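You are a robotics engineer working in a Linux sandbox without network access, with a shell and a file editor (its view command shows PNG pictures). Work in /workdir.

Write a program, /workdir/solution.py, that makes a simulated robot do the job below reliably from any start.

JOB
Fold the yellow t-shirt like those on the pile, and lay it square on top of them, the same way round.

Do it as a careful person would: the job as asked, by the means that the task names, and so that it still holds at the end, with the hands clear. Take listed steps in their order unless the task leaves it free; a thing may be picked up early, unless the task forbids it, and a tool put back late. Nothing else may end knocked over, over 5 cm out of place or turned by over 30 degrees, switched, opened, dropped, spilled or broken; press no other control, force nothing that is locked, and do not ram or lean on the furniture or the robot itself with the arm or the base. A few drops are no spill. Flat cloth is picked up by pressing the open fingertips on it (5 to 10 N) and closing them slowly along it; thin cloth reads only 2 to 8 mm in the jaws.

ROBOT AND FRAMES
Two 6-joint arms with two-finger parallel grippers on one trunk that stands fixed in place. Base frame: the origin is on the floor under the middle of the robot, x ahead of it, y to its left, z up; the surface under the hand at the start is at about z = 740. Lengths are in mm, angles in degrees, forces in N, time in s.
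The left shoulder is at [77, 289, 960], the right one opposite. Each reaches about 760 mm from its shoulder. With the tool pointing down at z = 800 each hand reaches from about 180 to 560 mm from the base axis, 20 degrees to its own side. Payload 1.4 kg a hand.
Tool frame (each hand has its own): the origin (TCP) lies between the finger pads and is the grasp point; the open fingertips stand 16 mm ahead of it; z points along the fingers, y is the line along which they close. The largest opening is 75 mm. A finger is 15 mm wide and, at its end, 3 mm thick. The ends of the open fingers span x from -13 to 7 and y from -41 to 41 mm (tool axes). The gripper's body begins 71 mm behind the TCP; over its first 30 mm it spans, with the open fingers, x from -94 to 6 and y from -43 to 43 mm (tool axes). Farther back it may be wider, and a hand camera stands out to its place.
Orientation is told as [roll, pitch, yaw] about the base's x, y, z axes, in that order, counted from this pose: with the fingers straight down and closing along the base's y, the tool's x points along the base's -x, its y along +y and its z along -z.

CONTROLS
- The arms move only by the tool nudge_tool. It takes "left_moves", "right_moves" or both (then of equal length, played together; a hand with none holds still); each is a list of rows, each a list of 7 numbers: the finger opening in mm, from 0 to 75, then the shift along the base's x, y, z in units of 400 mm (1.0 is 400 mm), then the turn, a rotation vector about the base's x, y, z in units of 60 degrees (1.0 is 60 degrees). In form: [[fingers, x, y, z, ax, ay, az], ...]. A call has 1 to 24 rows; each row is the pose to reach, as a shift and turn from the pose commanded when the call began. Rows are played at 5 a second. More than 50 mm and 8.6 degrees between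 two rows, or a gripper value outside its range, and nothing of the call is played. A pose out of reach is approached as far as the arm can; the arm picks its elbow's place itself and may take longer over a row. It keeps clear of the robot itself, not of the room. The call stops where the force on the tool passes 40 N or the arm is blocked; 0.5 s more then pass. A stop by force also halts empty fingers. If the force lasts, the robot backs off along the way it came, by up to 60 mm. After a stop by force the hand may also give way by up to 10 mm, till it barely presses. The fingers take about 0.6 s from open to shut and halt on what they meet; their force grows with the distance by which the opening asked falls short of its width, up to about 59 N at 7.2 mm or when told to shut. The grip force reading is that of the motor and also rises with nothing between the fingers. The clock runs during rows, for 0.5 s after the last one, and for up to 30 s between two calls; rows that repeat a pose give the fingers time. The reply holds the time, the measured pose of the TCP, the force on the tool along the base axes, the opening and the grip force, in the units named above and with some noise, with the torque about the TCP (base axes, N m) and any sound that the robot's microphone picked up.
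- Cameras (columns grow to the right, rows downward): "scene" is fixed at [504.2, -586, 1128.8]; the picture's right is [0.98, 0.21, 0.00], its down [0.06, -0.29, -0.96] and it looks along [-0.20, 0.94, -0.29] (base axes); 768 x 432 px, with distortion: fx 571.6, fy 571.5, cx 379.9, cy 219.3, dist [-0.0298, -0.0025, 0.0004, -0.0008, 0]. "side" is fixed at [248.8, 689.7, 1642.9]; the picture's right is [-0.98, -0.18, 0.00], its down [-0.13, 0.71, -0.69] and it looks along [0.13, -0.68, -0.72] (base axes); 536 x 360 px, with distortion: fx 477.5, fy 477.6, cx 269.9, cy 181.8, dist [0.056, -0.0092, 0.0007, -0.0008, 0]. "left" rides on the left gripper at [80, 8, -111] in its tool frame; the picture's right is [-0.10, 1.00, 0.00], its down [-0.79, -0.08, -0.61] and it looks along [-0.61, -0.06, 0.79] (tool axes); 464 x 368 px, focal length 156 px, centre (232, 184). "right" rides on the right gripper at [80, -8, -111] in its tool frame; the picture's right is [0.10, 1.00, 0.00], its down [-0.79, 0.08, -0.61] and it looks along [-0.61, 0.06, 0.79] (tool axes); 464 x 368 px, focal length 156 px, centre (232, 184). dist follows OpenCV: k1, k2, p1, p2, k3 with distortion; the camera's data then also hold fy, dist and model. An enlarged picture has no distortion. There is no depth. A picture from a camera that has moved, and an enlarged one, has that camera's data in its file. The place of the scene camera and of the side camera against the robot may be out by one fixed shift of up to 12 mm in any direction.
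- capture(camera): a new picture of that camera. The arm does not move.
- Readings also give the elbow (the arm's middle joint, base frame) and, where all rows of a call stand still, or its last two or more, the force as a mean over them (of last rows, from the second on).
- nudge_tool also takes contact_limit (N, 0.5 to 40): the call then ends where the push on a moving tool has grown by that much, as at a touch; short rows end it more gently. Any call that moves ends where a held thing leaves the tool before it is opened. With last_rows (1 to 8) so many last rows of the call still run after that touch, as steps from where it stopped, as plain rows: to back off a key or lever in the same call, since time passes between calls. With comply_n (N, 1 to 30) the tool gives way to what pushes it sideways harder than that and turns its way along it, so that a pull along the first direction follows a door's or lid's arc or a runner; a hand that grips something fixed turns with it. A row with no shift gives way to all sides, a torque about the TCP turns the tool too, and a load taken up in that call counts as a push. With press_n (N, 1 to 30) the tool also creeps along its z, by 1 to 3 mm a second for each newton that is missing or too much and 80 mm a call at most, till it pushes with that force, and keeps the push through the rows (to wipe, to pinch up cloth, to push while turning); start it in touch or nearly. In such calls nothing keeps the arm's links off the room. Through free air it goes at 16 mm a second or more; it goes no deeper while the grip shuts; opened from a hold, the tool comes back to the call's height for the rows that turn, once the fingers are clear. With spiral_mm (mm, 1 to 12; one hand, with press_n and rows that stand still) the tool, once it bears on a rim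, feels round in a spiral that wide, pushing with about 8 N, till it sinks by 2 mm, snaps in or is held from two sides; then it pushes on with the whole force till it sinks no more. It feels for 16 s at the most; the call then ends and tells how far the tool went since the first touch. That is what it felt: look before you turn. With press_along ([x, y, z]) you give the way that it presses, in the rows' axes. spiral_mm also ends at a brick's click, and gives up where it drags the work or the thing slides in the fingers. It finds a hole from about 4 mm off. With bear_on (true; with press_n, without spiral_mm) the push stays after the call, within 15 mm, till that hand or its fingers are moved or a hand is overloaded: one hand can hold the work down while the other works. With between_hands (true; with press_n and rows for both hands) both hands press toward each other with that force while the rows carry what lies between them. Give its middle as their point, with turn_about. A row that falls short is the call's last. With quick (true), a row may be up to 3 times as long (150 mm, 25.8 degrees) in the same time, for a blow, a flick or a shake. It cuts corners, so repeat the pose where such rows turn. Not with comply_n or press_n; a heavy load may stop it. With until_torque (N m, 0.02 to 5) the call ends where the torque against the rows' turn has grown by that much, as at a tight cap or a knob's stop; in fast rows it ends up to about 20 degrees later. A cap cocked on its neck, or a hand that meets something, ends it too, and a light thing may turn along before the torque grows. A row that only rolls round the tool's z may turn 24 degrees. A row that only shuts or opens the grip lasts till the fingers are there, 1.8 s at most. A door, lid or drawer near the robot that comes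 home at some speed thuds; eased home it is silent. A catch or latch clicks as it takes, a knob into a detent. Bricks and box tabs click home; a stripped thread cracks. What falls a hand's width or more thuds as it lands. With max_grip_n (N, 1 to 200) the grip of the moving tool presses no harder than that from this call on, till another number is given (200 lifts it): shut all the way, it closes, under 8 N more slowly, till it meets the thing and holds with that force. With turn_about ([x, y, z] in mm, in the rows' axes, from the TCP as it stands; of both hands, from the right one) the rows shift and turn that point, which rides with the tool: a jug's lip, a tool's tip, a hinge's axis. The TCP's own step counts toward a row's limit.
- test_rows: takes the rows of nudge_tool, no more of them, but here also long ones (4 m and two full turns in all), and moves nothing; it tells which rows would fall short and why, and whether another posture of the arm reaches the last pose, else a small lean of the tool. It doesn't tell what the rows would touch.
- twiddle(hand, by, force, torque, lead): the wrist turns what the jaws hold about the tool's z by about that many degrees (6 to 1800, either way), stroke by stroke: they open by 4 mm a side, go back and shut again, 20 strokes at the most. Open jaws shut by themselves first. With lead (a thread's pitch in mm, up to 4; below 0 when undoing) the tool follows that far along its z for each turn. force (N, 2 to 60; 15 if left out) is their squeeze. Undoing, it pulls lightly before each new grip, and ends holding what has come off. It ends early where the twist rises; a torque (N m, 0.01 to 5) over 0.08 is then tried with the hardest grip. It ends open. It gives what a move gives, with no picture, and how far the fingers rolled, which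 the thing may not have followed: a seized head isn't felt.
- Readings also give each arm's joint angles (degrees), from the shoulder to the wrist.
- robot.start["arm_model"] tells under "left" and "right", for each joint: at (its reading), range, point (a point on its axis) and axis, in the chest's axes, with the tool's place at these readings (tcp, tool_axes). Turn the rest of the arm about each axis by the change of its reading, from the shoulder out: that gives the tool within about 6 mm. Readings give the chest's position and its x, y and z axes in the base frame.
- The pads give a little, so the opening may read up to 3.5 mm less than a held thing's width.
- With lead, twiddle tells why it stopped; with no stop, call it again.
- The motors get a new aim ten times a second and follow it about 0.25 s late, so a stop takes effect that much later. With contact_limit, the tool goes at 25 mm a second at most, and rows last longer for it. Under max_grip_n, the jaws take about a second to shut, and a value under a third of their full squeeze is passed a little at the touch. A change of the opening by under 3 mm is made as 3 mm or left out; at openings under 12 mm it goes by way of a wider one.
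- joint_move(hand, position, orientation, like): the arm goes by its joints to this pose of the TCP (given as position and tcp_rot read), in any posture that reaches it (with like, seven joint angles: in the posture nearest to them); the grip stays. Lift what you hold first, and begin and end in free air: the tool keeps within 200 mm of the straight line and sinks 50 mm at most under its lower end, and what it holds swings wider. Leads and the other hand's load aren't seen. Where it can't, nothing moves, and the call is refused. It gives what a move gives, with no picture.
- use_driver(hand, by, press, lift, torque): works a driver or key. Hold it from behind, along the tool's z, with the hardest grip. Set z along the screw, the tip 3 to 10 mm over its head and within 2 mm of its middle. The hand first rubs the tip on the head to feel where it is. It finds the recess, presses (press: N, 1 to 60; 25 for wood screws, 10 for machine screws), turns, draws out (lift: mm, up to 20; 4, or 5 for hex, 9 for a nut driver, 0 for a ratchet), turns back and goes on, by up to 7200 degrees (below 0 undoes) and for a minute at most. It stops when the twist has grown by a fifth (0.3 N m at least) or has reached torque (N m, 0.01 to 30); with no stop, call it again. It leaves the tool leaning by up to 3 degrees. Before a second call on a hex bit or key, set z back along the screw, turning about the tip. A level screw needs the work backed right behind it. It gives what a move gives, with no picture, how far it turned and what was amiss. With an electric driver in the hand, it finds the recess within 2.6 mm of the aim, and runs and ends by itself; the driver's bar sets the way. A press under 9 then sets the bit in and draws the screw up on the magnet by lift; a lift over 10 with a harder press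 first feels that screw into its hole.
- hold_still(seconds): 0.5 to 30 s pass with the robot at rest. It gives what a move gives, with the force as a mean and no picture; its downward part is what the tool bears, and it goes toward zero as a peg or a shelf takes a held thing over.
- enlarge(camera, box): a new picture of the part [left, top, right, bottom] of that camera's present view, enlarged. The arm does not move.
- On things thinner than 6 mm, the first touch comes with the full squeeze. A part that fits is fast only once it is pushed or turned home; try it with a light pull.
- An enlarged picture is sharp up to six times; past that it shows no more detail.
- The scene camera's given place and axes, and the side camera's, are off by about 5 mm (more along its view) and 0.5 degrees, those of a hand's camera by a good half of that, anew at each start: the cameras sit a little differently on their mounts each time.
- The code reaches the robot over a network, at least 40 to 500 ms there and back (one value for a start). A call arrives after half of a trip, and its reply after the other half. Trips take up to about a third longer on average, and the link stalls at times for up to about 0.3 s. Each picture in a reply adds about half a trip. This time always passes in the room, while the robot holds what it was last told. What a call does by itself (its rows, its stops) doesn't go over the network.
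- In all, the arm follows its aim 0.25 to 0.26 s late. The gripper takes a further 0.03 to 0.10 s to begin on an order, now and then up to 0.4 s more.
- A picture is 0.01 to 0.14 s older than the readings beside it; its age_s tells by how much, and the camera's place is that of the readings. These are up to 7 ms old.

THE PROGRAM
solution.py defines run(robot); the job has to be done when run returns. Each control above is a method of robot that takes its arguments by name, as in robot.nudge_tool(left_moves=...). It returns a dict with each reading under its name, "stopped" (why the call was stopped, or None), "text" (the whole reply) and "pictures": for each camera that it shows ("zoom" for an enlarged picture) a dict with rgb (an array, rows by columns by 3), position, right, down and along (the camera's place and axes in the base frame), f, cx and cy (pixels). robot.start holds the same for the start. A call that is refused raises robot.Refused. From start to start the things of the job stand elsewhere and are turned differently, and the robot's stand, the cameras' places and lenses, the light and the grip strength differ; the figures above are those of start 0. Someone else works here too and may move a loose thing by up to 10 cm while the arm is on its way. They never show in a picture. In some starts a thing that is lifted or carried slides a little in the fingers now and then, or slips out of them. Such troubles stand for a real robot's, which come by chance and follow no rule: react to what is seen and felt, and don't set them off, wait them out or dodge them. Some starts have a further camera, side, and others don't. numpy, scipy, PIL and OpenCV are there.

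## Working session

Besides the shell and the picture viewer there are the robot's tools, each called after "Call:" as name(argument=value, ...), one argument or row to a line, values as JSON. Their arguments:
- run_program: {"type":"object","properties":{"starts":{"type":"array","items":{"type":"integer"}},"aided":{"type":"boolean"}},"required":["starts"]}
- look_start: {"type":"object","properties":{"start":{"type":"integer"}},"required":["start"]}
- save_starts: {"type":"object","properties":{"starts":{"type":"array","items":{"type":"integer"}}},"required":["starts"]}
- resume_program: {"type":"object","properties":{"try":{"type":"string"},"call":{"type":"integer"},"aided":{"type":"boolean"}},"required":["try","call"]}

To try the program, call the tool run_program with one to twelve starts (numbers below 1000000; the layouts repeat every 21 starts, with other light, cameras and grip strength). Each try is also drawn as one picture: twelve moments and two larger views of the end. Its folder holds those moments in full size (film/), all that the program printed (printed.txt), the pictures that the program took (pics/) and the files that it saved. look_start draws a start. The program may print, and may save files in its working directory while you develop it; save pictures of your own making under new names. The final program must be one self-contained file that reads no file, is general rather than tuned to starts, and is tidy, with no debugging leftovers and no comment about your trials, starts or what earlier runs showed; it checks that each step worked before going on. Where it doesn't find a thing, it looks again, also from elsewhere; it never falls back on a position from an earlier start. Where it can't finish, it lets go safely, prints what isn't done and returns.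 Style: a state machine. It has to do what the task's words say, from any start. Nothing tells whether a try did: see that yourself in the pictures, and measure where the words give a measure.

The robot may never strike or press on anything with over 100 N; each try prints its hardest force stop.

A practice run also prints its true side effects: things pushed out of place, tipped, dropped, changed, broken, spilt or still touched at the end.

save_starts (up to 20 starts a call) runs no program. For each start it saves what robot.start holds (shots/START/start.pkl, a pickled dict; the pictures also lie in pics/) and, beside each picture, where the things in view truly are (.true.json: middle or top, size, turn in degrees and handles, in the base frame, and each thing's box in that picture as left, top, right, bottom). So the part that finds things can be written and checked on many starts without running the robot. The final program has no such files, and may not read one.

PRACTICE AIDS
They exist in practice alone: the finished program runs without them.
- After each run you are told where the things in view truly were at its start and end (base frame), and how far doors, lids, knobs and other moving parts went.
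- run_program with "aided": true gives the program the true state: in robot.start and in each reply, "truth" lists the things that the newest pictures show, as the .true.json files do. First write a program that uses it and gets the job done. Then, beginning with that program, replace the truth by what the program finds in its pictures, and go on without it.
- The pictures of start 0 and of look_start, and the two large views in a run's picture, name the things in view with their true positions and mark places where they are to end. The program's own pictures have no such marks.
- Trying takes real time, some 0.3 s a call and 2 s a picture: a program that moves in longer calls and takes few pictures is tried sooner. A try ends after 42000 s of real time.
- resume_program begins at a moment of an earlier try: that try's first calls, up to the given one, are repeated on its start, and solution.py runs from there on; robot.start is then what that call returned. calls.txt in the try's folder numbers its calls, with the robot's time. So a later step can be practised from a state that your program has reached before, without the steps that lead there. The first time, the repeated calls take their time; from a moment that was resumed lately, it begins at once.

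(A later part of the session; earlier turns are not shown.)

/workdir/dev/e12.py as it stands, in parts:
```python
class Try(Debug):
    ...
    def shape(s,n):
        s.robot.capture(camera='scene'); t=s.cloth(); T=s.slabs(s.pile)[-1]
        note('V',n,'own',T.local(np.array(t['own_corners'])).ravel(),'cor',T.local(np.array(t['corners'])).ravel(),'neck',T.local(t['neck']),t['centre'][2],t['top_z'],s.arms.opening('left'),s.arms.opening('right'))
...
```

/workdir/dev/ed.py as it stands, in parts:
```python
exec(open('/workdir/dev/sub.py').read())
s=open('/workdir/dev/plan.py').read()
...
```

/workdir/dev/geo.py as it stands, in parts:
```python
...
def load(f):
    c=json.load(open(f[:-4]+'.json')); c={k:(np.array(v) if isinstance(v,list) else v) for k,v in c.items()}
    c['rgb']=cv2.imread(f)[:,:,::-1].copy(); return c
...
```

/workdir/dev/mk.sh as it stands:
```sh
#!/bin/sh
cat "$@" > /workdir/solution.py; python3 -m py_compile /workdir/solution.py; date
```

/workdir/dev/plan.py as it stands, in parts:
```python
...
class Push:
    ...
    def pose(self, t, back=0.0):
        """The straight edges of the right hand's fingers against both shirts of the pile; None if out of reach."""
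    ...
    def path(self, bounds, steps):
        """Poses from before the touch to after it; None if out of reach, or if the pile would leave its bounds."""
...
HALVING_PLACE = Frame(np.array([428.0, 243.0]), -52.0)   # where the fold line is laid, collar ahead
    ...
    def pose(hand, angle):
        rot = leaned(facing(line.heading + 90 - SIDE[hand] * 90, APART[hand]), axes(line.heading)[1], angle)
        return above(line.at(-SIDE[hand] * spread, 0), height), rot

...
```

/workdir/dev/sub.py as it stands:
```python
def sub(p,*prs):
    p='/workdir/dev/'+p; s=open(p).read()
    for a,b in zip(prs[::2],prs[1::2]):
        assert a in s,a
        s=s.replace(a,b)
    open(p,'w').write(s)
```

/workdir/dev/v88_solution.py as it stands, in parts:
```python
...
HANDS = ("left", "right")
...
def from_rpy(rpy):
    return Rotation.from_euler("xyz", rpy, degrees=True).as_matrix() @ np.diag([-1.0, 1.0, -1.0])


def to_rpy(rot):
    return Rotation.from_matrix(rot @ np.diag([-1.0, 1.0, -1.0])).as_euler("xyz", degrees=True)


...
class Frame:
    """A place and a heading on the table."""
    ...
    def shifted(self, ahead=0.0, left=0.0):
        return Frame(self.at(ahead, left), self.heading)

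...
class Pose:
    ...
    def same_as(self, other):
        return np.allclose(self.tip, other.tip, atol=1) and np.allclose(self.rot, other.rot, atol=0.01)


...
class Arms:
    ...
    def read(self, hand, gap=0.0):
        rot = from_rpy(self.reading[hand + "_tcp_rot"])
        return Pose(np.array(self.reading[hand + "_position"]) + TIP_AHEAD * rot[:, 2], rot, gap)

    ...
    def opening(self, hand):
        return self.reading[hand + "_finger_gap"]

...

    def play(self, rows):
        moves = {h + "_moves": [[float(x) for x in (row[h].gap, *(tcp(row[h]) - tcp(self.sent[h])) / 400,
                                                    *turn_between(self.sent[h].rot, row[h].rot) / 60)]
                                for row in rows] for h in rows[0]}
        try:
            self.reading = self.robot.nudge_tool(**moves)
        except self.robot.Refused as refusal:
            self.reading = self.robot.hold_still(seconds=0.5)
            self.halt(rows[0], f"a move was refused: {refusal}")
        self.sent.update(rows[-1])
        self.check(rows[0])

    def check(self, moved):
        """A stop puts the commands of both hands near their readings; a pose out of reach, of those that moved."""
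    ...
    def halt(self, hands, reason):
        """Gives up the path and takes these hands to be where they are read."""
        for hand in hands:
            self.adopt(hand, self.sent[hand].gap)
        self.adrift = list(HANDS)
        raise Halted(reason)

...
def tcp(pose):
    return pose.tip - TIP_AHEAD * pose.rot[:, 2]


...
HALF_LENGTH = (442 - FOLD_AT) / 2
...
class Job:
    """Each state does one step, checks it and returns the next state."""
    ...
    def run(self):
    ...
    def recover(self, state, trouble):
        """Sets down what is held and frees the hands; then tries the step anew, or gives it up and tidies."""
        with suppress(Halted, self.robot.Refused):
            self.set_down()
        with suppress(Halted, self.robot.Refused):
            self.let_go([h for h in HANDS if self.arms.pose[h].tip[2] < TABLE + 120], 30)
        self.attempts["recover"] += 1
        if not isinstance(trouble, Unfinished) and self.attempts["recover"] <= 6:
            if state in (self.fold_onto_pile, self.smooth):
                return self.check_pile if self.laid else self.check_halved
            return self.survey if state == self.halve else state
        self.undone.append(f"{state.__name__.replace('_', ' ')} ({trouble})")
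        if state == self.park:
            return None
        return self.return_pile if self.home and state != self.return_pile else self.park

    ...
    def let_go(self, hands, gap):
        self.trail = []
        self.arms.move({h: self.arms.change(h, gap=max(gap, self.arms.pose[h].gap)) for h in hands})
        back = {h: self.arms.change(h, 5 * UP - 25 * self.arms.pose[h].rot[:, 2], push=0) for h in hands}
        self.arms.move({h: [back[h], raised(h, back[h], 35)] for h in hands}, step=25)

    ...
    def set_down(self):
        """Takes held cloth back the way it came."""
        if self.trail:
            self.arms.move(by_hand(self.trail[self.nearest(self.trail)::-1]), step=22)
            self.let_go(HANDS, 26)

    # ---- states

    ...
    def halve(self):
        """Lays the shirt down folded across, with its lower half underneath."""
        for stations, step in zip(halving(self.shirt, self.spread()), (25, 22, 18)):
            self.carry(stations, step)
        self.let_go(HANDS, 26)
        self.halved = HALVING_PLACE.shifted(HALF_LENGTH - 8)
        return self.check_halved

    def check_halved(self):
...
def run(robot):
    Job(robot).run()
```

View /workdir/dev/t2.png

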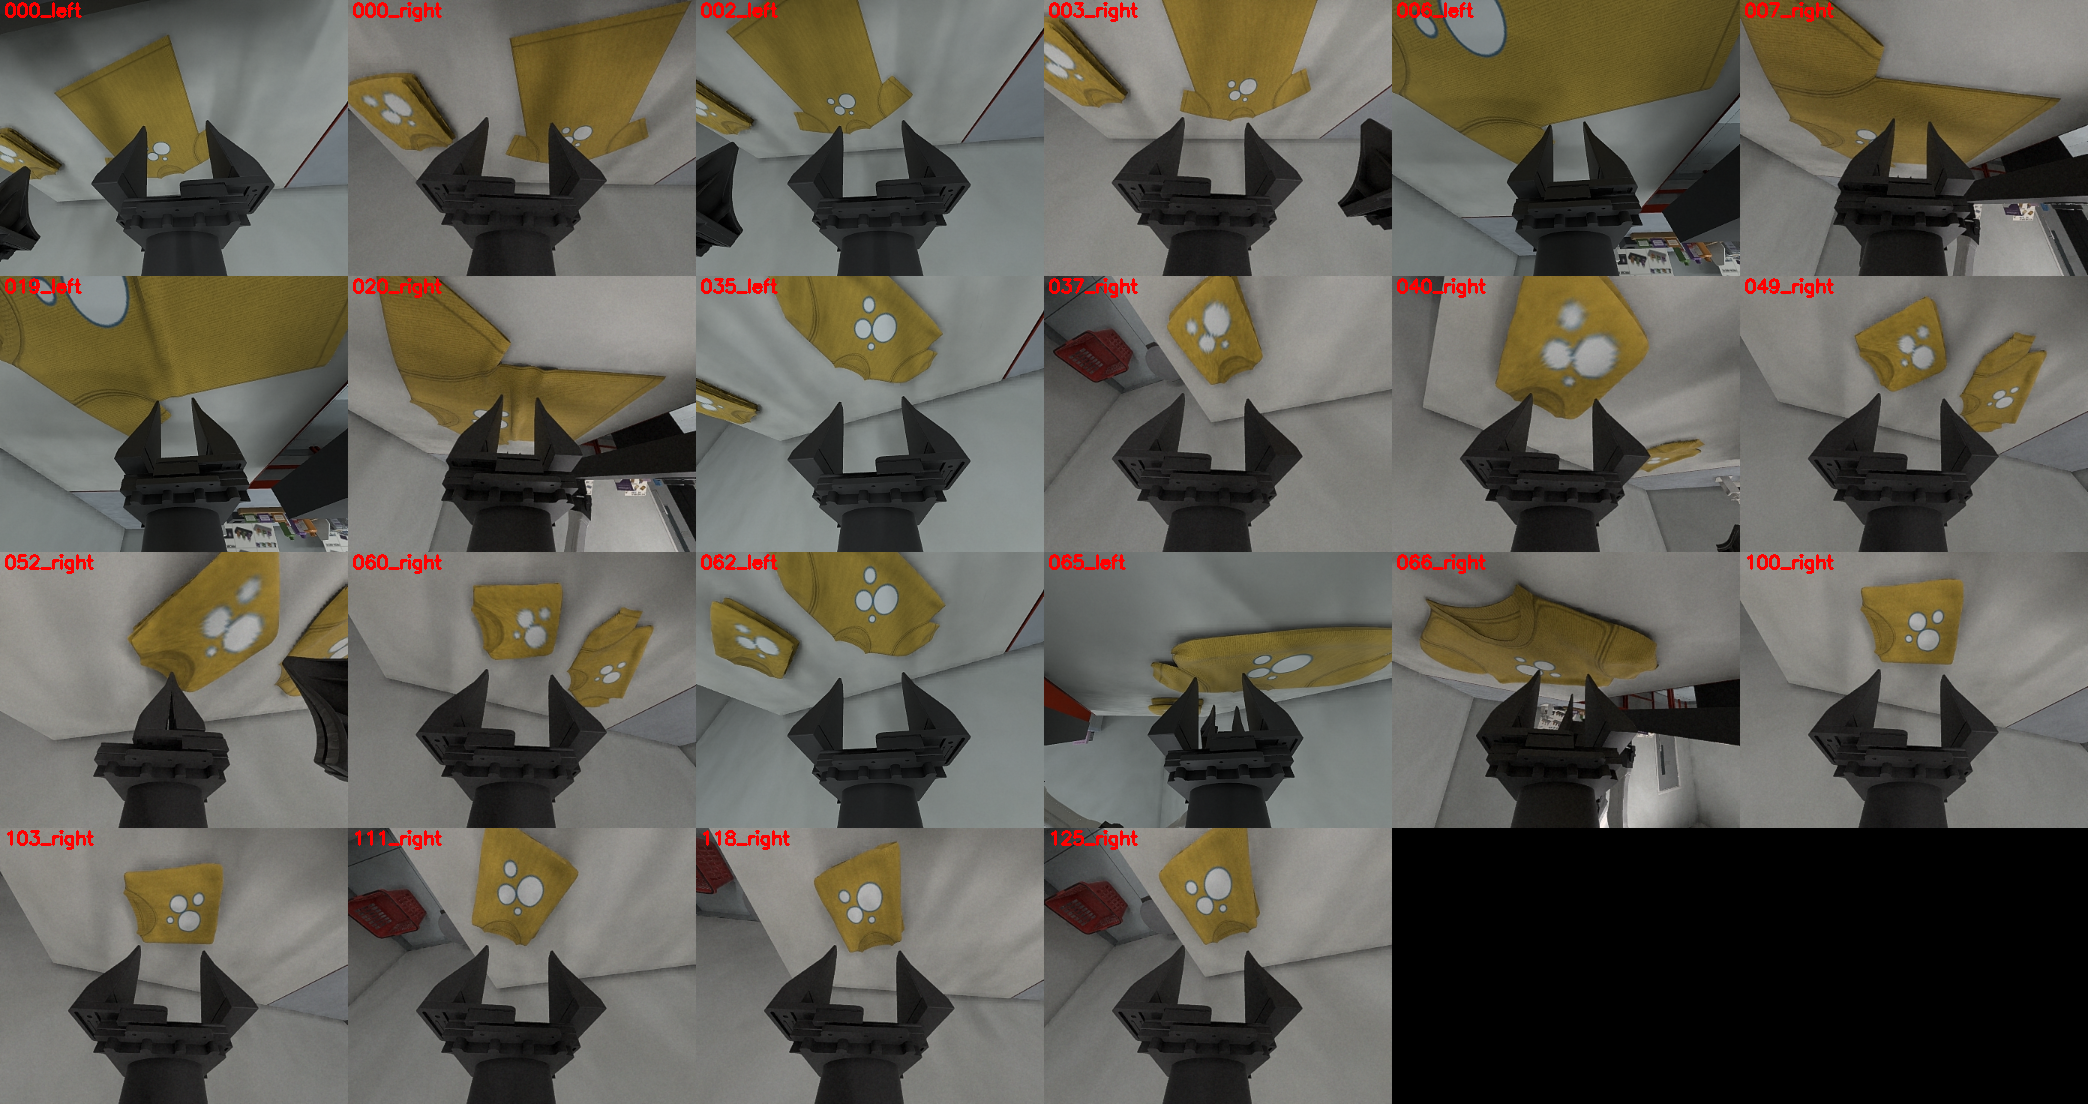

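```bash
cd /workdir; sed -n 6,16p runs/088_start115519/calls.txt | tr '\n' ';'; echo; grep -l hold_still runs/088_*/calls.txt; python3 - <<'E'
import glob
for r in ('062','063','069','082','088'):
  for d in sorted(glob.glob(f'/workdir/runs/{r}_start*')):
    L=[l.split() for l in open(d+'/calls.txt')]; t=0; o=[]
    for n,tt,_,k in L:
        o.append('C' if k=='capture' else ('%.1f'%(float(tt)-t) if k=='nudge_tool' else k[0].upper())); t=float(tt)
    segs=[s.split() for s in ' '.join(o).split('C')]
    big=[x for x in o if x[0].isdigit() and float(x)>9.5]
    print(d.split('start')[-1],[len(s) for s in segs if len(s)>1],big,''.join(x for x in o if x in 'JH'))
E
```

```text
6 12.1 s capture;7 14.6 s nudge_tool;8 16.4 s nudge_tool;9 23.2 s hold_still;10 24.5 s nudge_tool;11 26.1 s nudge_tool;12 29.4 s nudge_tool;13 30.3 s joint_move;14 31.1 s joint_move;15 31.2 s capture;16 31.4 s capture;
runs/088_start115519/calls.txt
73500 [10, 5, 5, 5, 23, 5, 5] [] 
73501 [10, 6, 5, 23, 5, 5, 5] [] 
73502 [10, 5, 5, 5, 23, 5] [] 
73503 [10, 5, 5, 23, 5, 5] [] 
73508 [10, 5, 5, 5, 23, 5, 5] [] 
73510 [10, 6, 5, 23, 5, 5, 5] [] 
73511 [10, 5, 5, 23, 5, 5, 5] [] 
73514 [10, 5, 5, 23, 5, 5] [] 
73515 [10, 6, 5, 23, 5, 5, 5] [] 
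73517 [10, 5, 5, 23, 5, 5] [] 
73518 [10, 6, 5, 23, 5, 5] [] 
73520 [10, 5, 5, 23, 5, 5] [] 
84004 [10, 5, 5, 5, 23, 5, 5] [] 
84005 [10, 5, 5, 23, 5, 5, 5] ['10.2'] 
84006 [10, 5, 5, 23, 6, 5] [] 
84007 [10, 5, 5, 23, 5] [] 
84009 [10, 5, 5, 5, 23, 5, 5] [] 
84012 [10, 5, 5, 23, 5, 5] [] 
84013 [10, 5, 23, 5, 5] [] 
84016 [10, 5, 23, 5, 5] [] 
84019 [10, 6, 5, 23, 5, 5, 5] [] 
94500 [10, 5, 5, 5, 23, 5, 5] [] 
94502 [10, 5, 5, 5, 23, 6, 5] [] 
94505 [10, 5, 5, 23, 6, 5, 5] [] 
94506 [10, 5, 5, 23, 6, 5] [] 
94508 [10, 5, 5, 5, 23, 5, 5] [] 
94509 [10, 5, 5, 5, 23, 5, 5] [] 
94511 [10, 5, 5, 23, 5, 5, 5] [] 
94512 [10, 5, 5, 12, 23, 5] [] 
94514 [10, 5, 5, 23, 5, 5] ['11.2'] 
94516 [10, 5, 23, 5, 5] [] 
94518 [10, 6, 5, 23, 5, 5] [] 
94519 [10, 6, 5, 23, 6, 5, 5] [] 
105000 [10, 5, 5, 5, 23, 5, 5] [] 
105001 [10, 6, 5, 23, 6, 5, 5] [] 
105002 [10, 5, 5, 5, 23, 5, 6] [] 
105003 [10, 5, 5, 5, 37, 10, 5] ['13.7'] JJ
105004 [10, 5, 5, 23, 5, 6] [] 
105005 [10, 5, 5, 23, 5, 5, 5, 5, 5, 5] [] 
105006 [10, 5, 5, 23, 6, 5] [] 
105007 [10, 5, 5, 23, 5] ['10.0'] 
105011 [10, 5, 5, 23, 5, 5, 5, 5] [] 
105012 [10, 5, 5, 23, 5] [] 
105013 [10, 5, 23, 5, 5] [] 
105015 [10, 6, 5, 23, 6, 5, 5] [] 
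115503 [10, 5, 5, 24, 5, 6] [] 
115505 [10, 5, 5, 24, 6, 5, 5] [] 
115508 [10, 5, 5, 24, 5, 5] [] 
115509 [10, 5, 5, 5, 24, 5, 5] ['10.0'] 
115510 [10, 6, 5, 24, 5, 5, 5] ['11.2'] 
115514 [10, 5, 5, 24, 5, 5] ['12.7', '11.0'] 
115515 [10, 6, 5, 24, 6, 5, 5] ['10.9'] 
115516 [10, 5, 24, 5, 5] [] 
115517 [10, 5, 5, 24, 5, 5] ['10.5', '9.9'] 
115518 [10, 6, 5, 24, 5, 5] ['9.6'] 
115519 [8, 10, 6, 5, 24, 6, 5, 5] ['9.9'] HJJ
115520 [10, 5, 5, 24, 5, 5] [] 
```

```bash
cd /workdir/dev; python3 - <<'E'
exec(open('/workdir/dev/sub.py').read())
sub('core.py','''        except self.robot.Refused as refusal:
            self.reading = self.robot.hold_still(seconds=0.5)
            self.halt(rows[0], f"a move was refused: {refusal}")
''','''        except self.robot.Refused as refusal:
            if not all(row[h].same_as(self.sent[h]) for row in rows for h in row):
                self.reading = self.robot.hold_still(seconds=0.5)
                self.halt(rows[0], f"a move was refused: {refusal}")
            self.adrift = list(rows[0])
            self.reading = self.robot.nudge_tool(**moves)
''','''    def play(self, rows):
''','''    def play(self, rows):
        """Sends the rows; if they are refused, only those that shift no hand are safe to send again."""
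''')
sub('job.py','''            if state in (self.fold_onto_pile, self.smooth):
                return self.check_pile if self.laid else self.check_halved
            return self.survey if state == self.halve else state
''','''            if state in (self.halve, self.fold_onto_pile, self.smooth):
                return self.check_pile if self.laid else self.check_halved if self.halved else self.survey
            return state
''','''        self.let_go(HANDS, 26)
        self.halved = HALVING_PLACE.shifted(HALF_LENGTH - 8)
''','''        self.halved = HALVING_PLACE.shifted(HALF_LENGTH - 8)
        self.let_go(HANDS, 26)
''','gap=max(gap, self.arms.pose[h].gap)) for h in hands})','gap=np.clip(self.arms.opening(h), gap, 75)) for h in hands})')
E
cd ..; dev/mk.sh dev/core.py dev/see.py dev/plan.py dev/job.py; diff dev/v88_solution.py solution.py; awk 'length>120' solution.py
cat > dev/mock.py <<'E'
"""kinematic mock: a refusal (after the call was played) at each call in turn; perception is stubbed"""
import sys,pickle,numpy as np
sys.path.insert(0,'/workdir'); import solution as m
from scipy.spatial.transform import Rotation as Ro
st0=pickle.load(open('/workdir/shots/0/start.pkl','rb'))
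class Robot:
    class Refused(Exception): pass
    def __init__(s,bad,played):
        s.start=st0; s.n=0; s.bad=bad; s.played=played; s.low=9e9
        s.c={h:[np.array(st0[h+'_position'],float),m.from_rpy(st0[h+'_tcp_rot']),75.] for h in m.HANDS}
    def reply(s):
        r={'stopped':None,'text':''}
        for h,(p,R,g) in s.c.items(): r.update({h+'_position':p.copy(),h+'_tcp_rot':m.to_rpy(R),h+'_finger_gap':max(g,5),h+'_joint angles':[0]*7})
        return r
    def hold_still(s,seconds): return s.reply()
    def joint_move(s,hand,position,orientation,like): s.c[hand][:2]=np.array(position),m.from_rpy(orientation); return s.reply()
    def nudge_tool(s,**mv):
        s.n+=1
        if s.n==s.bad and not s.played: raise s.Refused('x')
        for k,rows in mv.items():
            h=k[:-6]; a=np.array([[0]*7]+rows); assert len(rows)<=24 and all(type(x) is float for r in rows for x in r)
            assert np.linalg.norm(np.diff(a[:,1:4],axis=0),axis=1).max()*400<=50 and 0<=a[:,0].min() and a[:,0].max()<=75
            s.worst=max(getattr(s,'worst',0),np.linalg.norm(np.diff(a[:,4:],axis=0),axis=1).max()*60)
            p,R,g=s.c[h]; s.low=min(s.low,(p[2]+a[:,3]*400).min())
            s.c[h]=[p+a[-1,1:4]*400,Ro.from_rotvec(a[-1,4:]*60,degrees=True).as_matrix()@R,a[-1,0]]
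        if s.n==s.bad: raise s.Refused('x')
        return s.reply()
class J(m.Job):
    def view(s,*a): return None
    def look(s,*h): return [None]
    def locate(s,pat,views,guess=None,covered=None): return m.Frame(np.array([480.,60.]),3.) if pat is m.FLAT else guess
    def recover(s,state,trouble):
        n=m.Job.recover(s,state,trouble); s.log.append(f'{state.__name__}->{n.__name__}'); return n
class E:
    def search(s,*a): return m.Frame(np.array([451.,-327.]),-1.),1
    def fit(s,v,p,f): return f,1
    def overhang(s,*a): return 0
def go(bad,played):
    r=Robot(bad,played); j=J(r); j.eyes=E(); j.log=[]; j.run()
    err=max(np.linalg.norm(r.c[h][0]-m.tcp(j.arms.sent[h])) for h in m.HANDS)
    return r,j,err
r,j,e=go(0,1); N=r.n; print('calls',N,'low %.0f'%r.low,'worst turn %.2f'%r.worst,j.undone)
for bad in range(int(sys.argv[1]),N+1,2):
    r,j,e=go(bad,bad%4<3); print(bad,r.n,'low %.0f err %.1f'%(r.low,e),*j.log,*j.undone,flush=True)
E
export OMP_NUM_THREADS=1 OPENBLAS_NUM_THREADS=1; (timeout 560 python3 dev/mock.py 1 > dev/m1.txt 2>&1 &  timeout 560 python3 dev/mock.py 2 > dev/m2.txt 2>&1; wait); cat dev/m1.txt dev/m2.txt | sort -n | cut -c1-110
```

```text
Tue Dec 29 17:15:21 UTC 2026
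302a303
>         """Sends the rows; if they are refused, only those that shift no hand are safe to send again."""
309,310c310,314
<             self.reading = self.robot.hold_still(seconds=0.5)
<             self.halt(rows[0], f"a move was refused: {refusal}")
---
>             if not all(row[h].same_as(self.sent[h]) for row in rows for h in row):
>                 self.reading = self.robot.hold_still(seconds=0.5)
>                 self.halt(rows[0], f"a move was refused: {refusal}")
>             self.adrift = list(rows[0])
>             self.reading = self.robot.nudge_tool(**moves)
886,888c890,892
<             if state in (self.fold_onto_pile, self.smooth):
<                 return self.check_pile if self.laid else self.check_halved
<             return self.survey if state == self.halve else state
---
>             if state in (self.halve, self.fold_onto_pile, self.smooth):
>                 return self.check_pile if self.laid else self.check_halved if self.halved else self.survey
>             return state
978c982
<         self.arms.move({h: self.arms.change(h, gap=max(gap, self.arms.pose[h].gap)) for h in hands})
---
>         self.arms.move({h: self.arms.change(h, gap=np.clip(self.arms.opening(h), gap, 75)) for h in hands})
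1037d1040
<         self.let_go(HANDS, 26)
1038a1042
>         self.let_go(HANDS, 26)
calls 62 low 720 worst turn 8.30 []
calls 62 low 720 worst turn 8.30 []
1 63 low 720 err 0.0 survey->survey
2 65 low 720 err 0.0 grip_shirt->grip_shirt
3 66 low 720 err 0.0 grip_shirt->grip_shirt
4 67 low 720 err 0.0 grip_shirt->grip_shirt
5 63 low 720 err 0.0
6 69 low 720 err 0.0 grip_shirt->grip_shirt
7 63 low 720 err 0.0
8 63 low 720 err 0.0
9 63 low 720 err 0.0
10 63 low 720 err 0.0
11 64 low 720 err 0.0 halve->check_halved
12 63 low 720 err 0.0 check_halved->check_halved
13 63 low 720 err 0.0 draw_pile->draw_pile
14 66 low 720 err 0.0 draw_pile->draw_pile
15 67 low 720 err 0.0 draw_pile->draw_pile
16 68 low 720 err 0.0 draw_pile->draw_pile
17 69 low 720 err 0.0 draw_pile->draw_pile
18 64 low 720 err 0.0 draw_pile->draw_pile
19 65 low 720 err 0.0 draw_pile->draw_pile
20 66 low 720 err 0.0 draw_pile->draw_pile
21 67 low 720 err 0.0 draw_pile->draw_pile
22 68 low 720 err 0.0 draw_pile->draw_pile
23 69 low 720 err 0.0 draw_pile->draw_pile
24 64 low 720 err 0.0 draw_pile->draw_pile
25 63 low 720 err 0.0 draw_pile->draw_pile
26 63 low 720 err 0.0 grip_halved->grip_halved
27 64 low 720 err 0.0 grip_halved->grip_halved
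28 67 low 720 err 0.0 grip_halved->grip_halved
29 68 low 720 err 0.0 grip_halved->grip_halved
30 63 low 720 err 0.0
31 70 low 720 err 0.0 grip_halved->grip_halved
32 63 low 720 err 0.0
33 63 low 720 err 0.0
34 63 low 720 err 0.0
35 63 low 720 err 0.0
36 63 low 720 err 0.0
37 63 low 720 err 0.0
38 63 low 720 err 0.0
39 63 low 720 err 0.0
40 63 low 720 err 0.0 fold_onto_pile->check_pile
41 66 low 720 err 0.0 smooth->check_pile
42 67 low 720 err 0.0 smooth->check_pile
43 68 low 720 err 0.0 smooth->check_pile
44 69 low 720 err 0.0 smooth->check_pile
45 70 low 720 err 0.0 smooth->check_pile
46 71 low 720 err 0.0 smooth->check_pile
47 72 low 720 err 0.0 smooth->check_pile
48 73 low 720 err 0.0 smooth->check_pile
49 74 low 720 err 0.0 smooth->check_pile
50 75 low 720 err 0.0 smooth->check_pile
51 65 low 720 err 0.0 inspect->inspect
52 66 low 720 err 0.0 return_pile->return_pile
53 67 low 720 err 0.0 return_pile->return_pile
54 68 low 720 err 0.0 return_pile->return_pile
55 64 low 720 err 0.0 return_pile->return_pile
56 63 low 720 err 0.0 return_pile->return_pile
57 66 low 720 err 0.0 return_pile->return_pile
58 67 low 720 err 0.0 return_pile->return_pile
59 63 low 720 err 0.0 return_pile->return_pile
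60 64 low 720 err 0.0 return_pile->return_pile
62 63 low 720 err 0.0 park->park
```

```bash
cd /workdir; cp solution.py dev/v89_solution.py; cat dev/core.py dev/see.py dev/plan.py dev/job.py | cmp - solution.py && echo clean; python3 -c "print(126000%21)"
```

```text
clean
0
```

Call:
run_program(
  starts=[126000,126001,126002,126004,126006,126007,126010,126011,126012,126013,126017,126019],
  aided=false,
)

```text
start 126000: the program ran to its end; ended at 251 s after 88 calls; force stops 0; side effects: none; picture: runs/089_start126000/film.png
truly, at the start (base frame, mm): yellow t-shirt middle [469.0, 71.0, 742.0], its own corners (two of the hem, then the upper outer ends) [[229.0, 225.0, 742.0], [247.0, -107.0, 742.0], [597.0, -175.0, 743.0], [571.0, 329.0, 743.0]], the middle of its top edge [672.0, 82.0, 742.0], 100% lying open; folded yellow t-shirt middle [460.0, -406.0, 771.0], turned -65.0 degrees; folded yellow t-shirt middle [457.0, -405.0, 750.0], turned -67.0 degrees
truly, at the end (base frame, mm): yellow t-shirt middle [443.0, -396.0, 792.0], its own corners (two of the hem, then the upper outer ends) [[530.0, -386.0, 783.0], [532.0, -385.0, 787.0], [451.0, -352.0, 791.0], [476.0, -453.0, 783.0]], the middle of its top edge [549.0, -351.0, 785.0], 28% lying open; folded yellow t-shirt middle [447.0, -396.0, 771.0], turned -72.0 degrees; folded yellow t-shirt middle [446.0, -390.0, 750.0], turned -75.0 degrees

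start 126001: the program ran to its end; ended at 281 s after 88 calls; force stops 0; side effects: none; picture: runs/089_start126001/film.png
truly, at the start (base frame, mm): yellow t-shirt middle [438.0, -22.0, 742.0], its own corners (two of the hem, then the upper outer ends) [[182.0, 103.0, 742.0], [238.0, -225.0, 742.0], [594.0, -252.0, 742.0], [508.0, 246.0, 743.0]], the middle of its top edge [638.0, 12.0, 742.0], 100% lying open; folded yellow t-shirt middle [479.0, -461.0, 771.0], turned -68.0 degrees; folded yellow t-shirt middle [476.0, -457.0, 750.0], turned -71.0 degrees
truly, at the end (base frame, mm): yellow t-shirt middle [462.0, -449.0, 791.0], its own corners (two of the hem, then the upper outer ends) [[561.0, -432.0, 783.0], [575.0, -473.0, 783.0], [478.0, -413.0, 791.0], [501.0, -505.0, 783.0]], the middle of its top edge [564.0, -404.0, 789.0], 28% lying open; folded yellow t-shirt middle [476.0, -444.0, 771.0], turned -73.0 degrees; folded yellow t-shirt middle [476.0, -437.0, 750.0], turned -76.0 degrees

start 126002: the simulator could not run this start; take another

start 126004: the program ran to its end; ended at 260 s after 89 calls; force stops 0; side effects: none; picture: runs/089_start126004/film.png
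truly, at the start (base frame, mm): yellow t-shirt middle [501.0, 123.0, 742.0], its own corners (two of the hem, then the upper outer ends) [[299.0, 324.0, 742.0], [246.0, -5.0, 742.0], [575.0, -144.0, 743.0], [654.0, 354.0, 743.0]], the middle of its top edge [701.0, 91.0, 742.0], 100% lying open; folded yellow t-shirt middle [365.0, -300.0, 771.0], turned -57.0 degrees; folded yellow t-shirt middle [360.0, -301.0, 750.0], turned -59.0 degrees
truly, at the end (base frame, mm): yellow t-shirt middle [369.0, -294.0, 793.0], its own corners (two of the hem, then the upper outer ends) [[451.0, -284.0, 783.0], [482.0, -287.0, 783.0], [362.0, -250.0, 798.0], [419.0, -331.0, 783.0]], the middle of its top edge [466.0, -239.0, 784.0], 27% lying open; folded yellow t-shirt middle [372.0, -290.0, 771.0], turned -62.0 degrees; folded yellow t-shirt middle [378.0, -288.0, 750.0], turned -65.0 degrees

start 126006: the program ran to its end; ended at 262 s after 90 calls; force stops 1, the hardest at 40 N; side effects: none; picture: runs/089_start126006/film.png
truly, at the start (base frame, mm): yellow t-shirt middle [480.0, 128.0, 742.0], its own corners (two of the hem, then the upper outer ends) [[249.0, 295.0, 742.0], [248.0, -38.0, 742.0], [594.0, -125.0, 743.0], [595.0, 380.0, 743.0]], the middle of its top edge [683.0, 128.0, 742.0], 100% lying open; folded yellow t-shirt middle [318.0, -354.0, 771.0], turned -73.0 degrees; folded yellow t-shirt middle [316.0, -347.0, 750.0], turned -75.0 degrees
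truly, at the end (base frame, mm): yellow t-shirt middle [314.0, -342.0, 792.0], its own corners (two of the hem, then the upper outer ends) [[394.0, -350.0, 783.0], [398.0, -358.0, 787.0], [338.0, -294.0, 792.0], [330.0, -393.0, 783.0]], the middle of its top edge [430.0, -320.0, 783.0], 29% lying open; folded yellow t-shirt middle [323.0, -342.0, 771.0], turned -79.0 degrees; folded yellow t-shirt middle [326.0, -335.0, 750.0], turned -85.0 degrees

start 126007: the program ran to its end; ended at 235 s after 74 calls; force stops 0; side effects: none; picture: runs/089_start126007/film.png
truly, at the start (base frame, mm): yellow t-shirt middle [473.0, 79.0, 742.0], its own corners (two of the hem, then the upper outer ends) [[238.0, 240.0, 742.0], [245.0, -93.0, 742.0], [593.0, -171.0, 743.0], [582.0, 334.0, 743.0]], the middle of its top edge [676.0, 83.0, 742.0], 100% lying open; folded yellow t-shirt middle [430.0, -318.0, 771.0], turned -117.0 degrees; folded yellow t-shirt middle [428.0, -309.0, 750.0], turned -120.0 degrees
truly, at the end (base frame, mm): yellow t-shirt middle [434.0, -302.0, 792.0], its own corners (two of the hem, then the upper outer ends) [[503.0, -348.0, 783.0], [501.0, -365.0, 783.0], [482.0, -271.0, 791.0], [423.0, -352.0, 782.0]], the middle of its top edge [541.0, -346.0, 783.0], 28% lying open; folded yellow t-shirt middle [440.0, -308.0, 771.0], turned -112.0 degrees; folded yellow t-shirt middle [438.0, -301.0, 750.0], turned -115.0 degrees

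start 126010: the program ran to its end; ended at 257 s after 87 calls; force stops 0; side effects: none; picture: runs/089_start126010/film.png
truly, at the start (base frame, mm): yellow t-shirt middle [434.0, -86.0, 742.0], its own corners (two of the hem, then the upper outer ends) [[187.0, 56.0, 742.0], [221.0, -275.0, 742.0], [574.0, -325.0, 743.0], [521.0, 177.0, 743.0]], the middle of its top edge [636.0, -64.0, 742.0], 100% lying open; folded yellow t-shirt middle [433.0, -454.0, 771.0], turned -79.0 degrees; folded yellow t-shirt middle [432.0, -445.0, 750.0], turned -82.0 degrees
truly, at the end (base frame, mm): yellow t-shirt middle [417.0, -437.0, 792.0], its own corners (two of the hem, then the upper outer ends) [[499.0, -427.0, 783.0], [522.0, -466.0, 786.0], [443.0, -408.0, 791.0], [428.0, -484.0, 783.0]], the middle of its top edge [529.0, -418.0, 784.0], 29% lying open; folded yellow t-shirt middle [425.0, -438.0, 771.0], turned -82.0 degrees; folded yellow t-shirt middle [427.0, -432.0, 750.0], turned -86.0 degrees

start 126011: the program ran to its end; ended at 288 s after 94 calls; force stops 0; side effects: none; picture: runs/089_start126011/film.png
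truly, at the start (base frame, mm): yellow t-shirt middle [507.0, 160.0, 742.0], its own corners (two of the hem, then the upper outer ends) [[230.0, 227.0, 742.0], [355.0, -81.0, 742.0], [708.0, -31.0, 742.0], [518.0, 437.0, 742.0]], the middle of its top edge [695.0, 236.0, 742.0], 100% lying open; folded yellow t-shirt middle [539.0, -257.0, 771.0], turned -78.0 degrees; folded yellow t-shirt middle [538.0, -248.0, 750.0], turned -81.0 degrees
truly, at the end (base frame, mm): yellow t-shirt middle [537.0, -246.0, 793.0], its own corners (two of the hem, then the upper outer ends) [[620.0, -269.0, 783.0], [653.0, -297.0, 781.0], [553.0, -211.0, 791.0], [571.0, -311.0, 782.0]], the middle of its top edge [642.0, -215.0, 785.0], 26% lying open; folded yellow t-shirt middle [538.0, -244.0, 771.0], turned -83.0 degrees; folded yellow t-shirt middle [540.0, -243.0, 750.0], turned -85.0 degrees

start 126012: the program ran to its end; ended at 241 s after 80 calls; force stops 0; side effects: none; picture: runs/089_start126012/film.png
truly, at the start (base frame, mm): yellow t-shirt middle [485.0, 157.0, 742.0], its own corners (two of the hem, then the upper outer ends) [[276.0, 351.0, 742.0], [235.0, 20.0, 742.0], [568.0, -107.0, 743.0], [630.0, 393.0, 743.0]], the middle of its top edge [686.0, 132.0, 742.0], 100% lying open; folded yellow t-shirt middle [452.0, -314.0, 771.0], turned -116.0 degrees; folded yellow t-shirt middle [451.0, -305.0, 750.0], turned -118.0 degrees
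truly, at the end (base frame, mm): yellow t-shirt middle [446.0, -300.0, 793.0], its own corners (two of the hem, then the upper outer ends) [[523.0, -353.0, 783.0], [529.0, -367.0, 783.0], [489.0, -267.0, 793.0], [423.0, -325.0, 783.0]], the middle of its top edge [547.0, -348.0, 792.0], 27% lying open; folded yellow t-shirt middle [452.0, -309.0, 771.0], turned -116.0 degrees; folded yellow t-shirt middle [451.0, -301.0, 750.0], turned -118.0 degrees

start 126013: the program ran to its end; ended at 242 s after 72 calls; force stops 0; side effects: none; picture: runs/089_start126013/film.png
truly, at the start (base frame, mm): yellow t-shirt middle [541.0, -59.0, 742.0], its own corners (two of the hem, then the upper outer ends) [[301.0, 95.0, 742.0], [319.0, -238.0, 742.0], [670.0, -304.0, 743.0], [642.0, 199.0, 743.0]], the middle of its top edge [744.0, -48.0, 742.0], 100% lying open; folded yellow t-shirt middle [385.0, -458.0, 771.0], turned -117.0 degrees; folded yellow t-shirt middle [383.0, -449.0, 750.0], turned -120.0 degrees
truly, at the end (base frame, mm): yellow t-shirt middle [373.0, -442.0, 792.0], its own corners (two of the hem, then the upper outer ends) [[445.0, -496.0, 783.0], [440.0, -528.0, 783.0], [409.0, -429.0, 791.0], [350.0, -493.0, 783.0]], the middle of its top edge [475.0, -487.0, 784.0], 28% lying open; folded yellow t-shirt middle [380.0, -445.0, 771.0], turned -118.0 degrees; folded yellow t-shirt middle [378.0, -437.0, 750.0], turned -121.0 degrees

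start 126017: the program ran to its end; ended at 236 s after 80 calls; force stops 0; side effects: none; picture: runs/089_start126017/film.png
truly, at the start (base frame, mm): yellow t-shirt middle [519.0, 61.0, 742.0], its own corners (two of the hem, then the upper outer ends) [[250.0, 156.0, 742.0], [343.0, -164.0, 742.0], [699.0, -150.0, 743.0], [559.0, 335.0, 743.0]], the middle of its top edge [714.0, 117.0, 742.0], 100% lying open; folded yellow t-shirt middle [465.0, -377.0, 771.0], turned -114.0 degrees; folded yellow t-shirt middle [463.0, -368.0, 750.0], turned -116.0 degrees
truly, at the end (base frame, mm): yellow t-shirt middle [447.0, -362.0, 792.0], its own corners (two of the hem, then the upper outer ends) [[527.0, -399.0, 783.0], [514.0, -463.0, 783.0], [485.0, -348.0, 791.0], [431.0, -406.0, 783.0]], the middle of its top edge [546.0, -415.0, 783.0], 29% lying open; folded yellow t-shirt middle [451.0, -368.0, 771.0], turned -117.0 degrees; folded yellow t-shirt middle [450.0, -359.0, 750.0], turned -119.0 degrees

start 126019: the program ran to its end; ended at 266 s after 87 calls; force stops 0; side effects: none; picture: runs/089_start126019/film.png
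truly, at the start (base frame, mm): yellow t-shirt middle [463.0, 18.0, 742.0], its own corners (two of the hem, then the upper outer ends) [[201.0, 131.0, 742.0], [273.0, -194.0, 742.0], [630.0, -203.0, 743.0], [520.0, 289.0, 743.0]], the middle of its top edge [661.0, 62.0, 742.0], 100% lying open; folded yellow t-shirt middle [474.0, -481.0, 771.0], turned -77.0 degrees; folded yellow t-shirt middle [473.0, -472.0, 750.0], turned -79.0 degrees
truly, at the end (base frame, mm): yellow t-shirt middle [464.0, -463.0, 792.0], its own corners (two of the hem, then the upper outer ends) [[543.0, -465.0, 783.0], [578.0, -488.0, 783.0], [497.0, -425.0, 793.0], [486.0, -514.0, 783.0]], the middle of its top edge [576.0, -437.0, 783.0], 28% lying open; folded yellow t-shirt middle [476.0, -462.0, 771.0], turned -81.0 degrees; folded yellow t-shirt middle [478.0, -458.0, 750.0], turned -85.0 degrees
```

```bash
cd /workdir; ls -d runs/089_*; ls runs/089_start126002 2>&1; cat > dev/truth_089.txt <<'E'
126000 443 -396 792 549 -351 447 -396 -72 446 -390 -75
126001 462 -449 791 564 -404 476 -444 -73 476 -437 -76
126004 369 -294 793 466 -239 372 -290 -62 378 -288 -65
126006 314 -342 792 430 -320 323 -342 -79 326 -335 -85
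126007 434 -302 792 541 -346 440 -308 -112 438 -301 -115
126010 417 -437 792 529 -418 425 -438 -82 427 -432 -86
126011 537 -246 793 642 -215 538 -244 -83 540 -243 -85
126012 446 -300 793 547 -348 452 -309 -116 451 -301 -118
126013 373 -442 792 475 -487 380 -445 -118 378 -437 -121
126017 447 -362 792 546 -415 451 -368 -117 450 -359 -119
126019 464 -463 792 576 -437 476 -462 -81 478 -458 -85
E
export OMP_NUM_THREADS=1 OPENBLAS_NUM_THREADS=1; cat runs/089_*/printed.txt; python3 - <<'E'
import glob,os
for d in sorted(glob.glob('/workdir/runs/089_start*')):
    if not os.path.exists(d+'/calls.txt'): continue
    L=[l.split() for l in open(d+'/calls.txt')]; t=0; o=[]
    for n,tt,_,k in L:
        o.append('C' if k=='capture' else ('%.1f'%(float(tt)-t) if k=='nudge_tool' else k[0].upper())); t=float(tt)
    if 'J' in o or 'H' in o: print(d[-6:],' '.join(o))
E
python3 dev/rp.py 089 $(cut -d' ' -f1 dev/truth_089.txt) | grep ' mid '
```

```text
runs/089_start126000
runs/089_start126001
runs/089_start126002
runs/089_start126004
runs/089_start126006
runs/089_start126007
runs/089_start126010
runs/089_start126011
runs/089_start126012
runs/089_start126013
runs/089_start126017
runs/089_start126019
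pics
printed.txt
solution.py
126006 3.0 C C 9.0 C C 2.4 2.4 5.8 1.2 3.4 4.5 5.7 1.2 1.7 5.3 C 3.6 C 3.6 C 2.0 1.8 4.9 1.4 3.9 C 5.4 C 2.1 1.9 2.5 1.4 4.4 C 3.5 C 7.0 C C 2.8 1.9 5.8 1.2 5.0 3.8 5.1 4.0 4.2 5.0 4.6 1.6 1.7 5.0 8.4 5.7 5.6 6.0 5.6 5.5 5.6 5.5 2.8 2.7 C 3.6 C 3.6 1.9 2.8 1.0 1.6 3.1 J J C 4.4 1.8 6.0 1.8 1.6 5.2 C 3.2 1.9 3.7 1.6 2.7 C 3.4
126000 L0 mid [-4.  1.] z 792.0 neck [111.  11.] print turn 0 fit 0.95 seen size [236. 187.] over 4 | pile off 19 mm -8 deg | pushes 2 
126001 L1 mid [-15.  -1.] z 791.0 neck [96. 13.] print turn -1 fit 0.88 seen size [218. 186.] over 4 | pile off 20 mm -5 deg | pushes 3 
126004 L4 mid [-5. -2.] z 793.0 neck [107.   1.] print turn -4 fit 0.87 seen size [224. 185.] over -0 | pile off 22 mm -6 deg | pushes 2 
126006 L6 mid [-9.  2.] z 792.0 neck [109.   1.] print turn -3 fit 1.00 seen size [228. 193.] over 4 | pile off 16 mm -10 deg | pushes 3 
126007 L7 mid [-8.  3.] z 792.0 neck [108.   3.] print turn -0 fit 1.00 seen size [226. 191.] over 4 | pile off 13 mm 5 deg | pushes 1 
126010 L10 mid [-8.  2.] z 792.0 neck [106.   5.] print turn -1 fit 1.00 seen size [225. 195.] over 6 | pile off 14 mm -4 deg | pushes 3 
126011 L11 mid [-1. -2.] z 793.0 neck [107.  16.] print turn 1 fit 0.84 seen size [220. 179.] over 4 | pile off 5 mm -4 deg | pushes 3 
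126012 L12 mid [-9.  5.] z 793.0 neck [102.   7.] print turn -0 fit 1.00 seen size [231. 183.] over 8 | pile off 4 mm 0 deg | pushes 2 
126013 L13 mid [-8. -1.] z 792.0 neck [104.   8.] print turn -1 fit 0.96 seen size [227. 193.] over 8 | pile off 13 mm -1 deg | pushes 2 
126017 L17 mid [-6.  4.] z 792.0 neck [106.   1.] print turn 0 fit 1.00 seen size [230. 208.] over 12 | pile off 16 mm -2 deg | pushes 2 
126019 L19 mid [-12.   1.] z 792.0 neck [103.   9.] print turn 3 fit 1.00 seen size [228. 187.] over 10 | pile off 15 mm -6 deg | pushes 3 
```

View /workdir/dev/t.png

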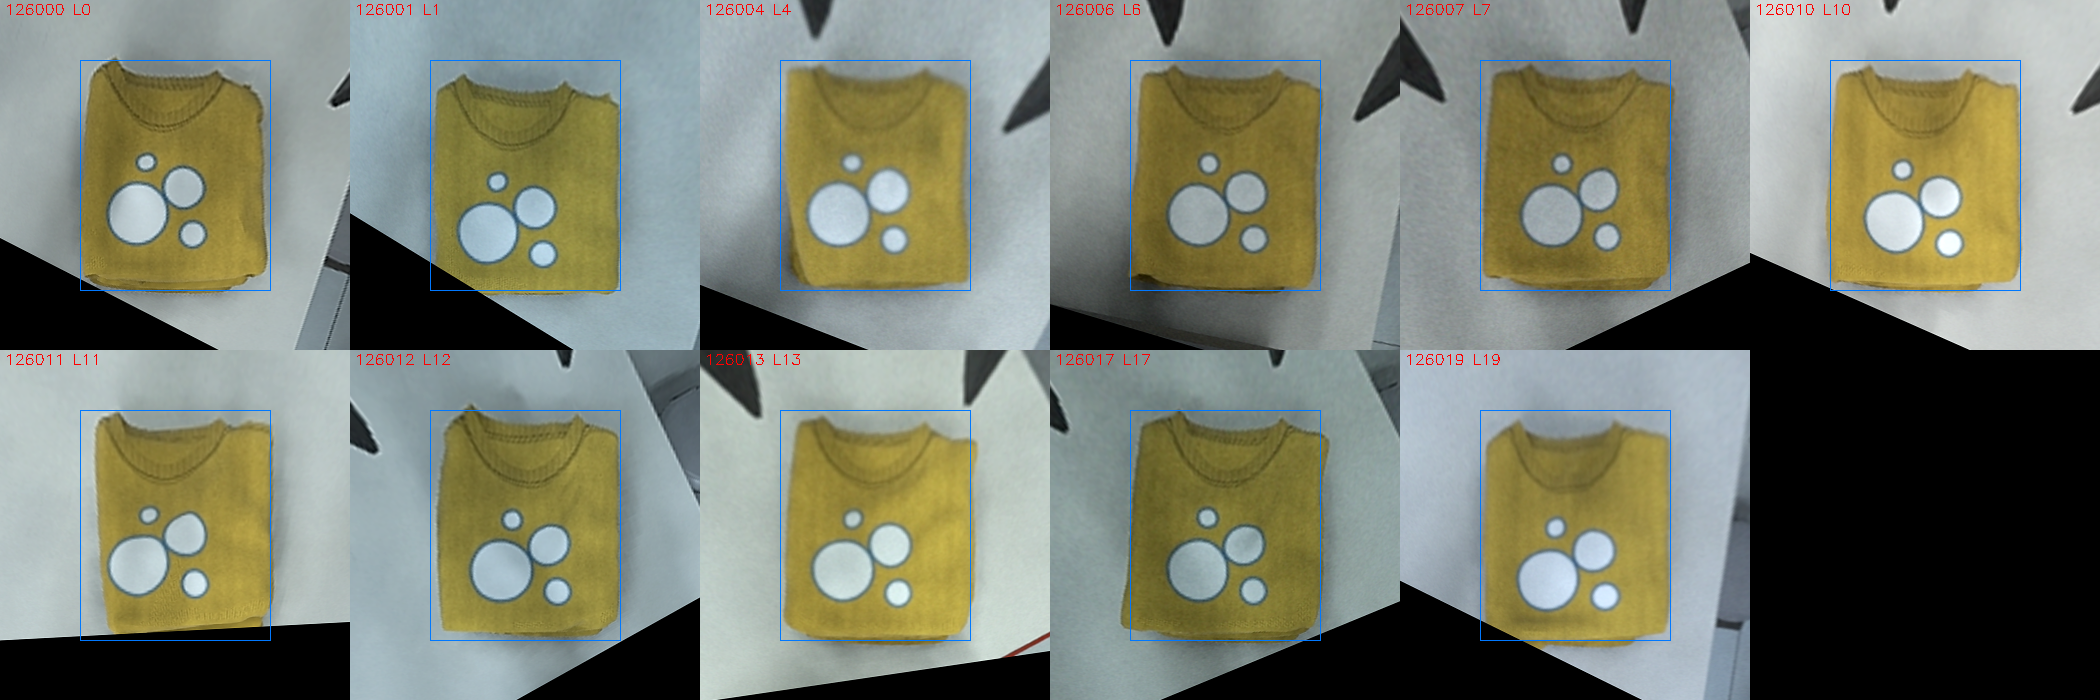

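```bash
cd /workdir; cat runs/089_start126002/printed.txt; ls runs/089_start126002/pics | grep png | tr '\n' ' '; cmp solution.py dev/v89_solution.py && echo same; python3 -c "print(136502%21)"; grep -n "open(\|pickle\|truth\|print(" solution.py; python3 -m pyflakes solution.py 2>&1 | head
```

```text
000_left.png 000_right.png 000_scene.png 000_side.png 002_left.png 003_right.png 006_left.png 007_right.png 022_left.png 024_right.png 027_right.png 035_right.png 038_right.png 046_right.png 048_left.png 051_left.png 052_right.png same
2
880:            print("Not done:", step)
python3.13: No module named pyflakes
```

Call:
run_program(
  starts=[136502],
  aided=false,
)

```text
start 136502: the program ran to its end; ended at 240 s after 75 calls; force stops 0; side effects: none; picture: runs/090_start136502/film.png
truly, at the start (base frame, mm): yellow t-shirt middle [509.0, 69.0, 742.0], its own corners (two of the hem, then the upper outer ends) [[323.0, 285.0, 742.0], [245.0, -38.0, 742.0], [562.0, -203.0, 743.0], [679.0, 288.0, 743.0]], the middle of its top edge [706.0, 22.0, 742.0], 100% lying open; folded yellow t-shirt middle [335.0, -360.0, 771.0], turned -66.0 degrees; folded yellow t-shirt middle [332.0, -359.0, 750.0], turned -68.0 degrees
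truly, at the end (base frame, mm): yellow t-shirt middle [340.0, -350.0, 794.0], its own corners (two of the hem, then the upper outer ends) [[417.0, -370.0, 783.0], [414.0, -401.0, 798.0], [367.0, -309.0, 797.0], [345.0, -391.0, 783.0]], the middle of its top edge [447.0, -323.0, 786.0], 27% lying open; folded yellow t-shirt middle [354.0, -351.0, 771.0], turned -79.0 degrees; folded yellow t-shirt middle [355.0, -342.0, 750.0], turned -83.0 degrees
```

```bash
cd /workdir; echo "136502 340 -350 794 447 -323 354 -351 -79 355 -342 -83" > dev/truth_090.txt; export OMP_NUM_THREADS=1 OPENBLAS_NUM_THREADS=1; cat runs/090_*/printed.txt; python3 dev/rp.py 090 136502; cp dev/t.png dev/t090.png; python3 dev/rp3.py 090; python3 - <<'E'
import cv2,numpy as np
a=cv2.imread('/workdir/dev/t090.png')[:,:350]; b=cv2.imread('/workdir/dev/t.png')[:,:1050]
f=cv2.imread('/workdir/runs/090_start136502/film.png')[600:]
top=np.hstack([b,a]); f=cv2.resize(f,(1400,int(f.shape[0]*1400/f.shape[1])))
cv2.imwrite('/workdir/dev/t2.png',np.vstack([top,f]))
E
```

```text
136502 shir(502 73 -14) shir(500 75 -13) halv(487 164 -52) pile(337 -362 24) pile(339 -358 25) pile(431 -196 -29) pile(430 -200 -31) pile(431 -195 -61) halv(488 164 -51) halv(487 158 -51) pile(431 -197 -59) pile(428 -194 -60) pile(355 -352 12) home Frame(origin=array([ 336.57577286, -361.72491614]), heading=np.float64(24.343529438897605))
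136502 L2 mid [-14.   4.] z 794.0 neck [97. 10.] print turn -1 fit 0.99 seen size [215. 187.] over 2 | pile off 29 mm -15 deg | pushes 1 
136502 halved (103 -6 1) pile (2 -13 9) stack (1 -1 2) print (2 9 1)
```

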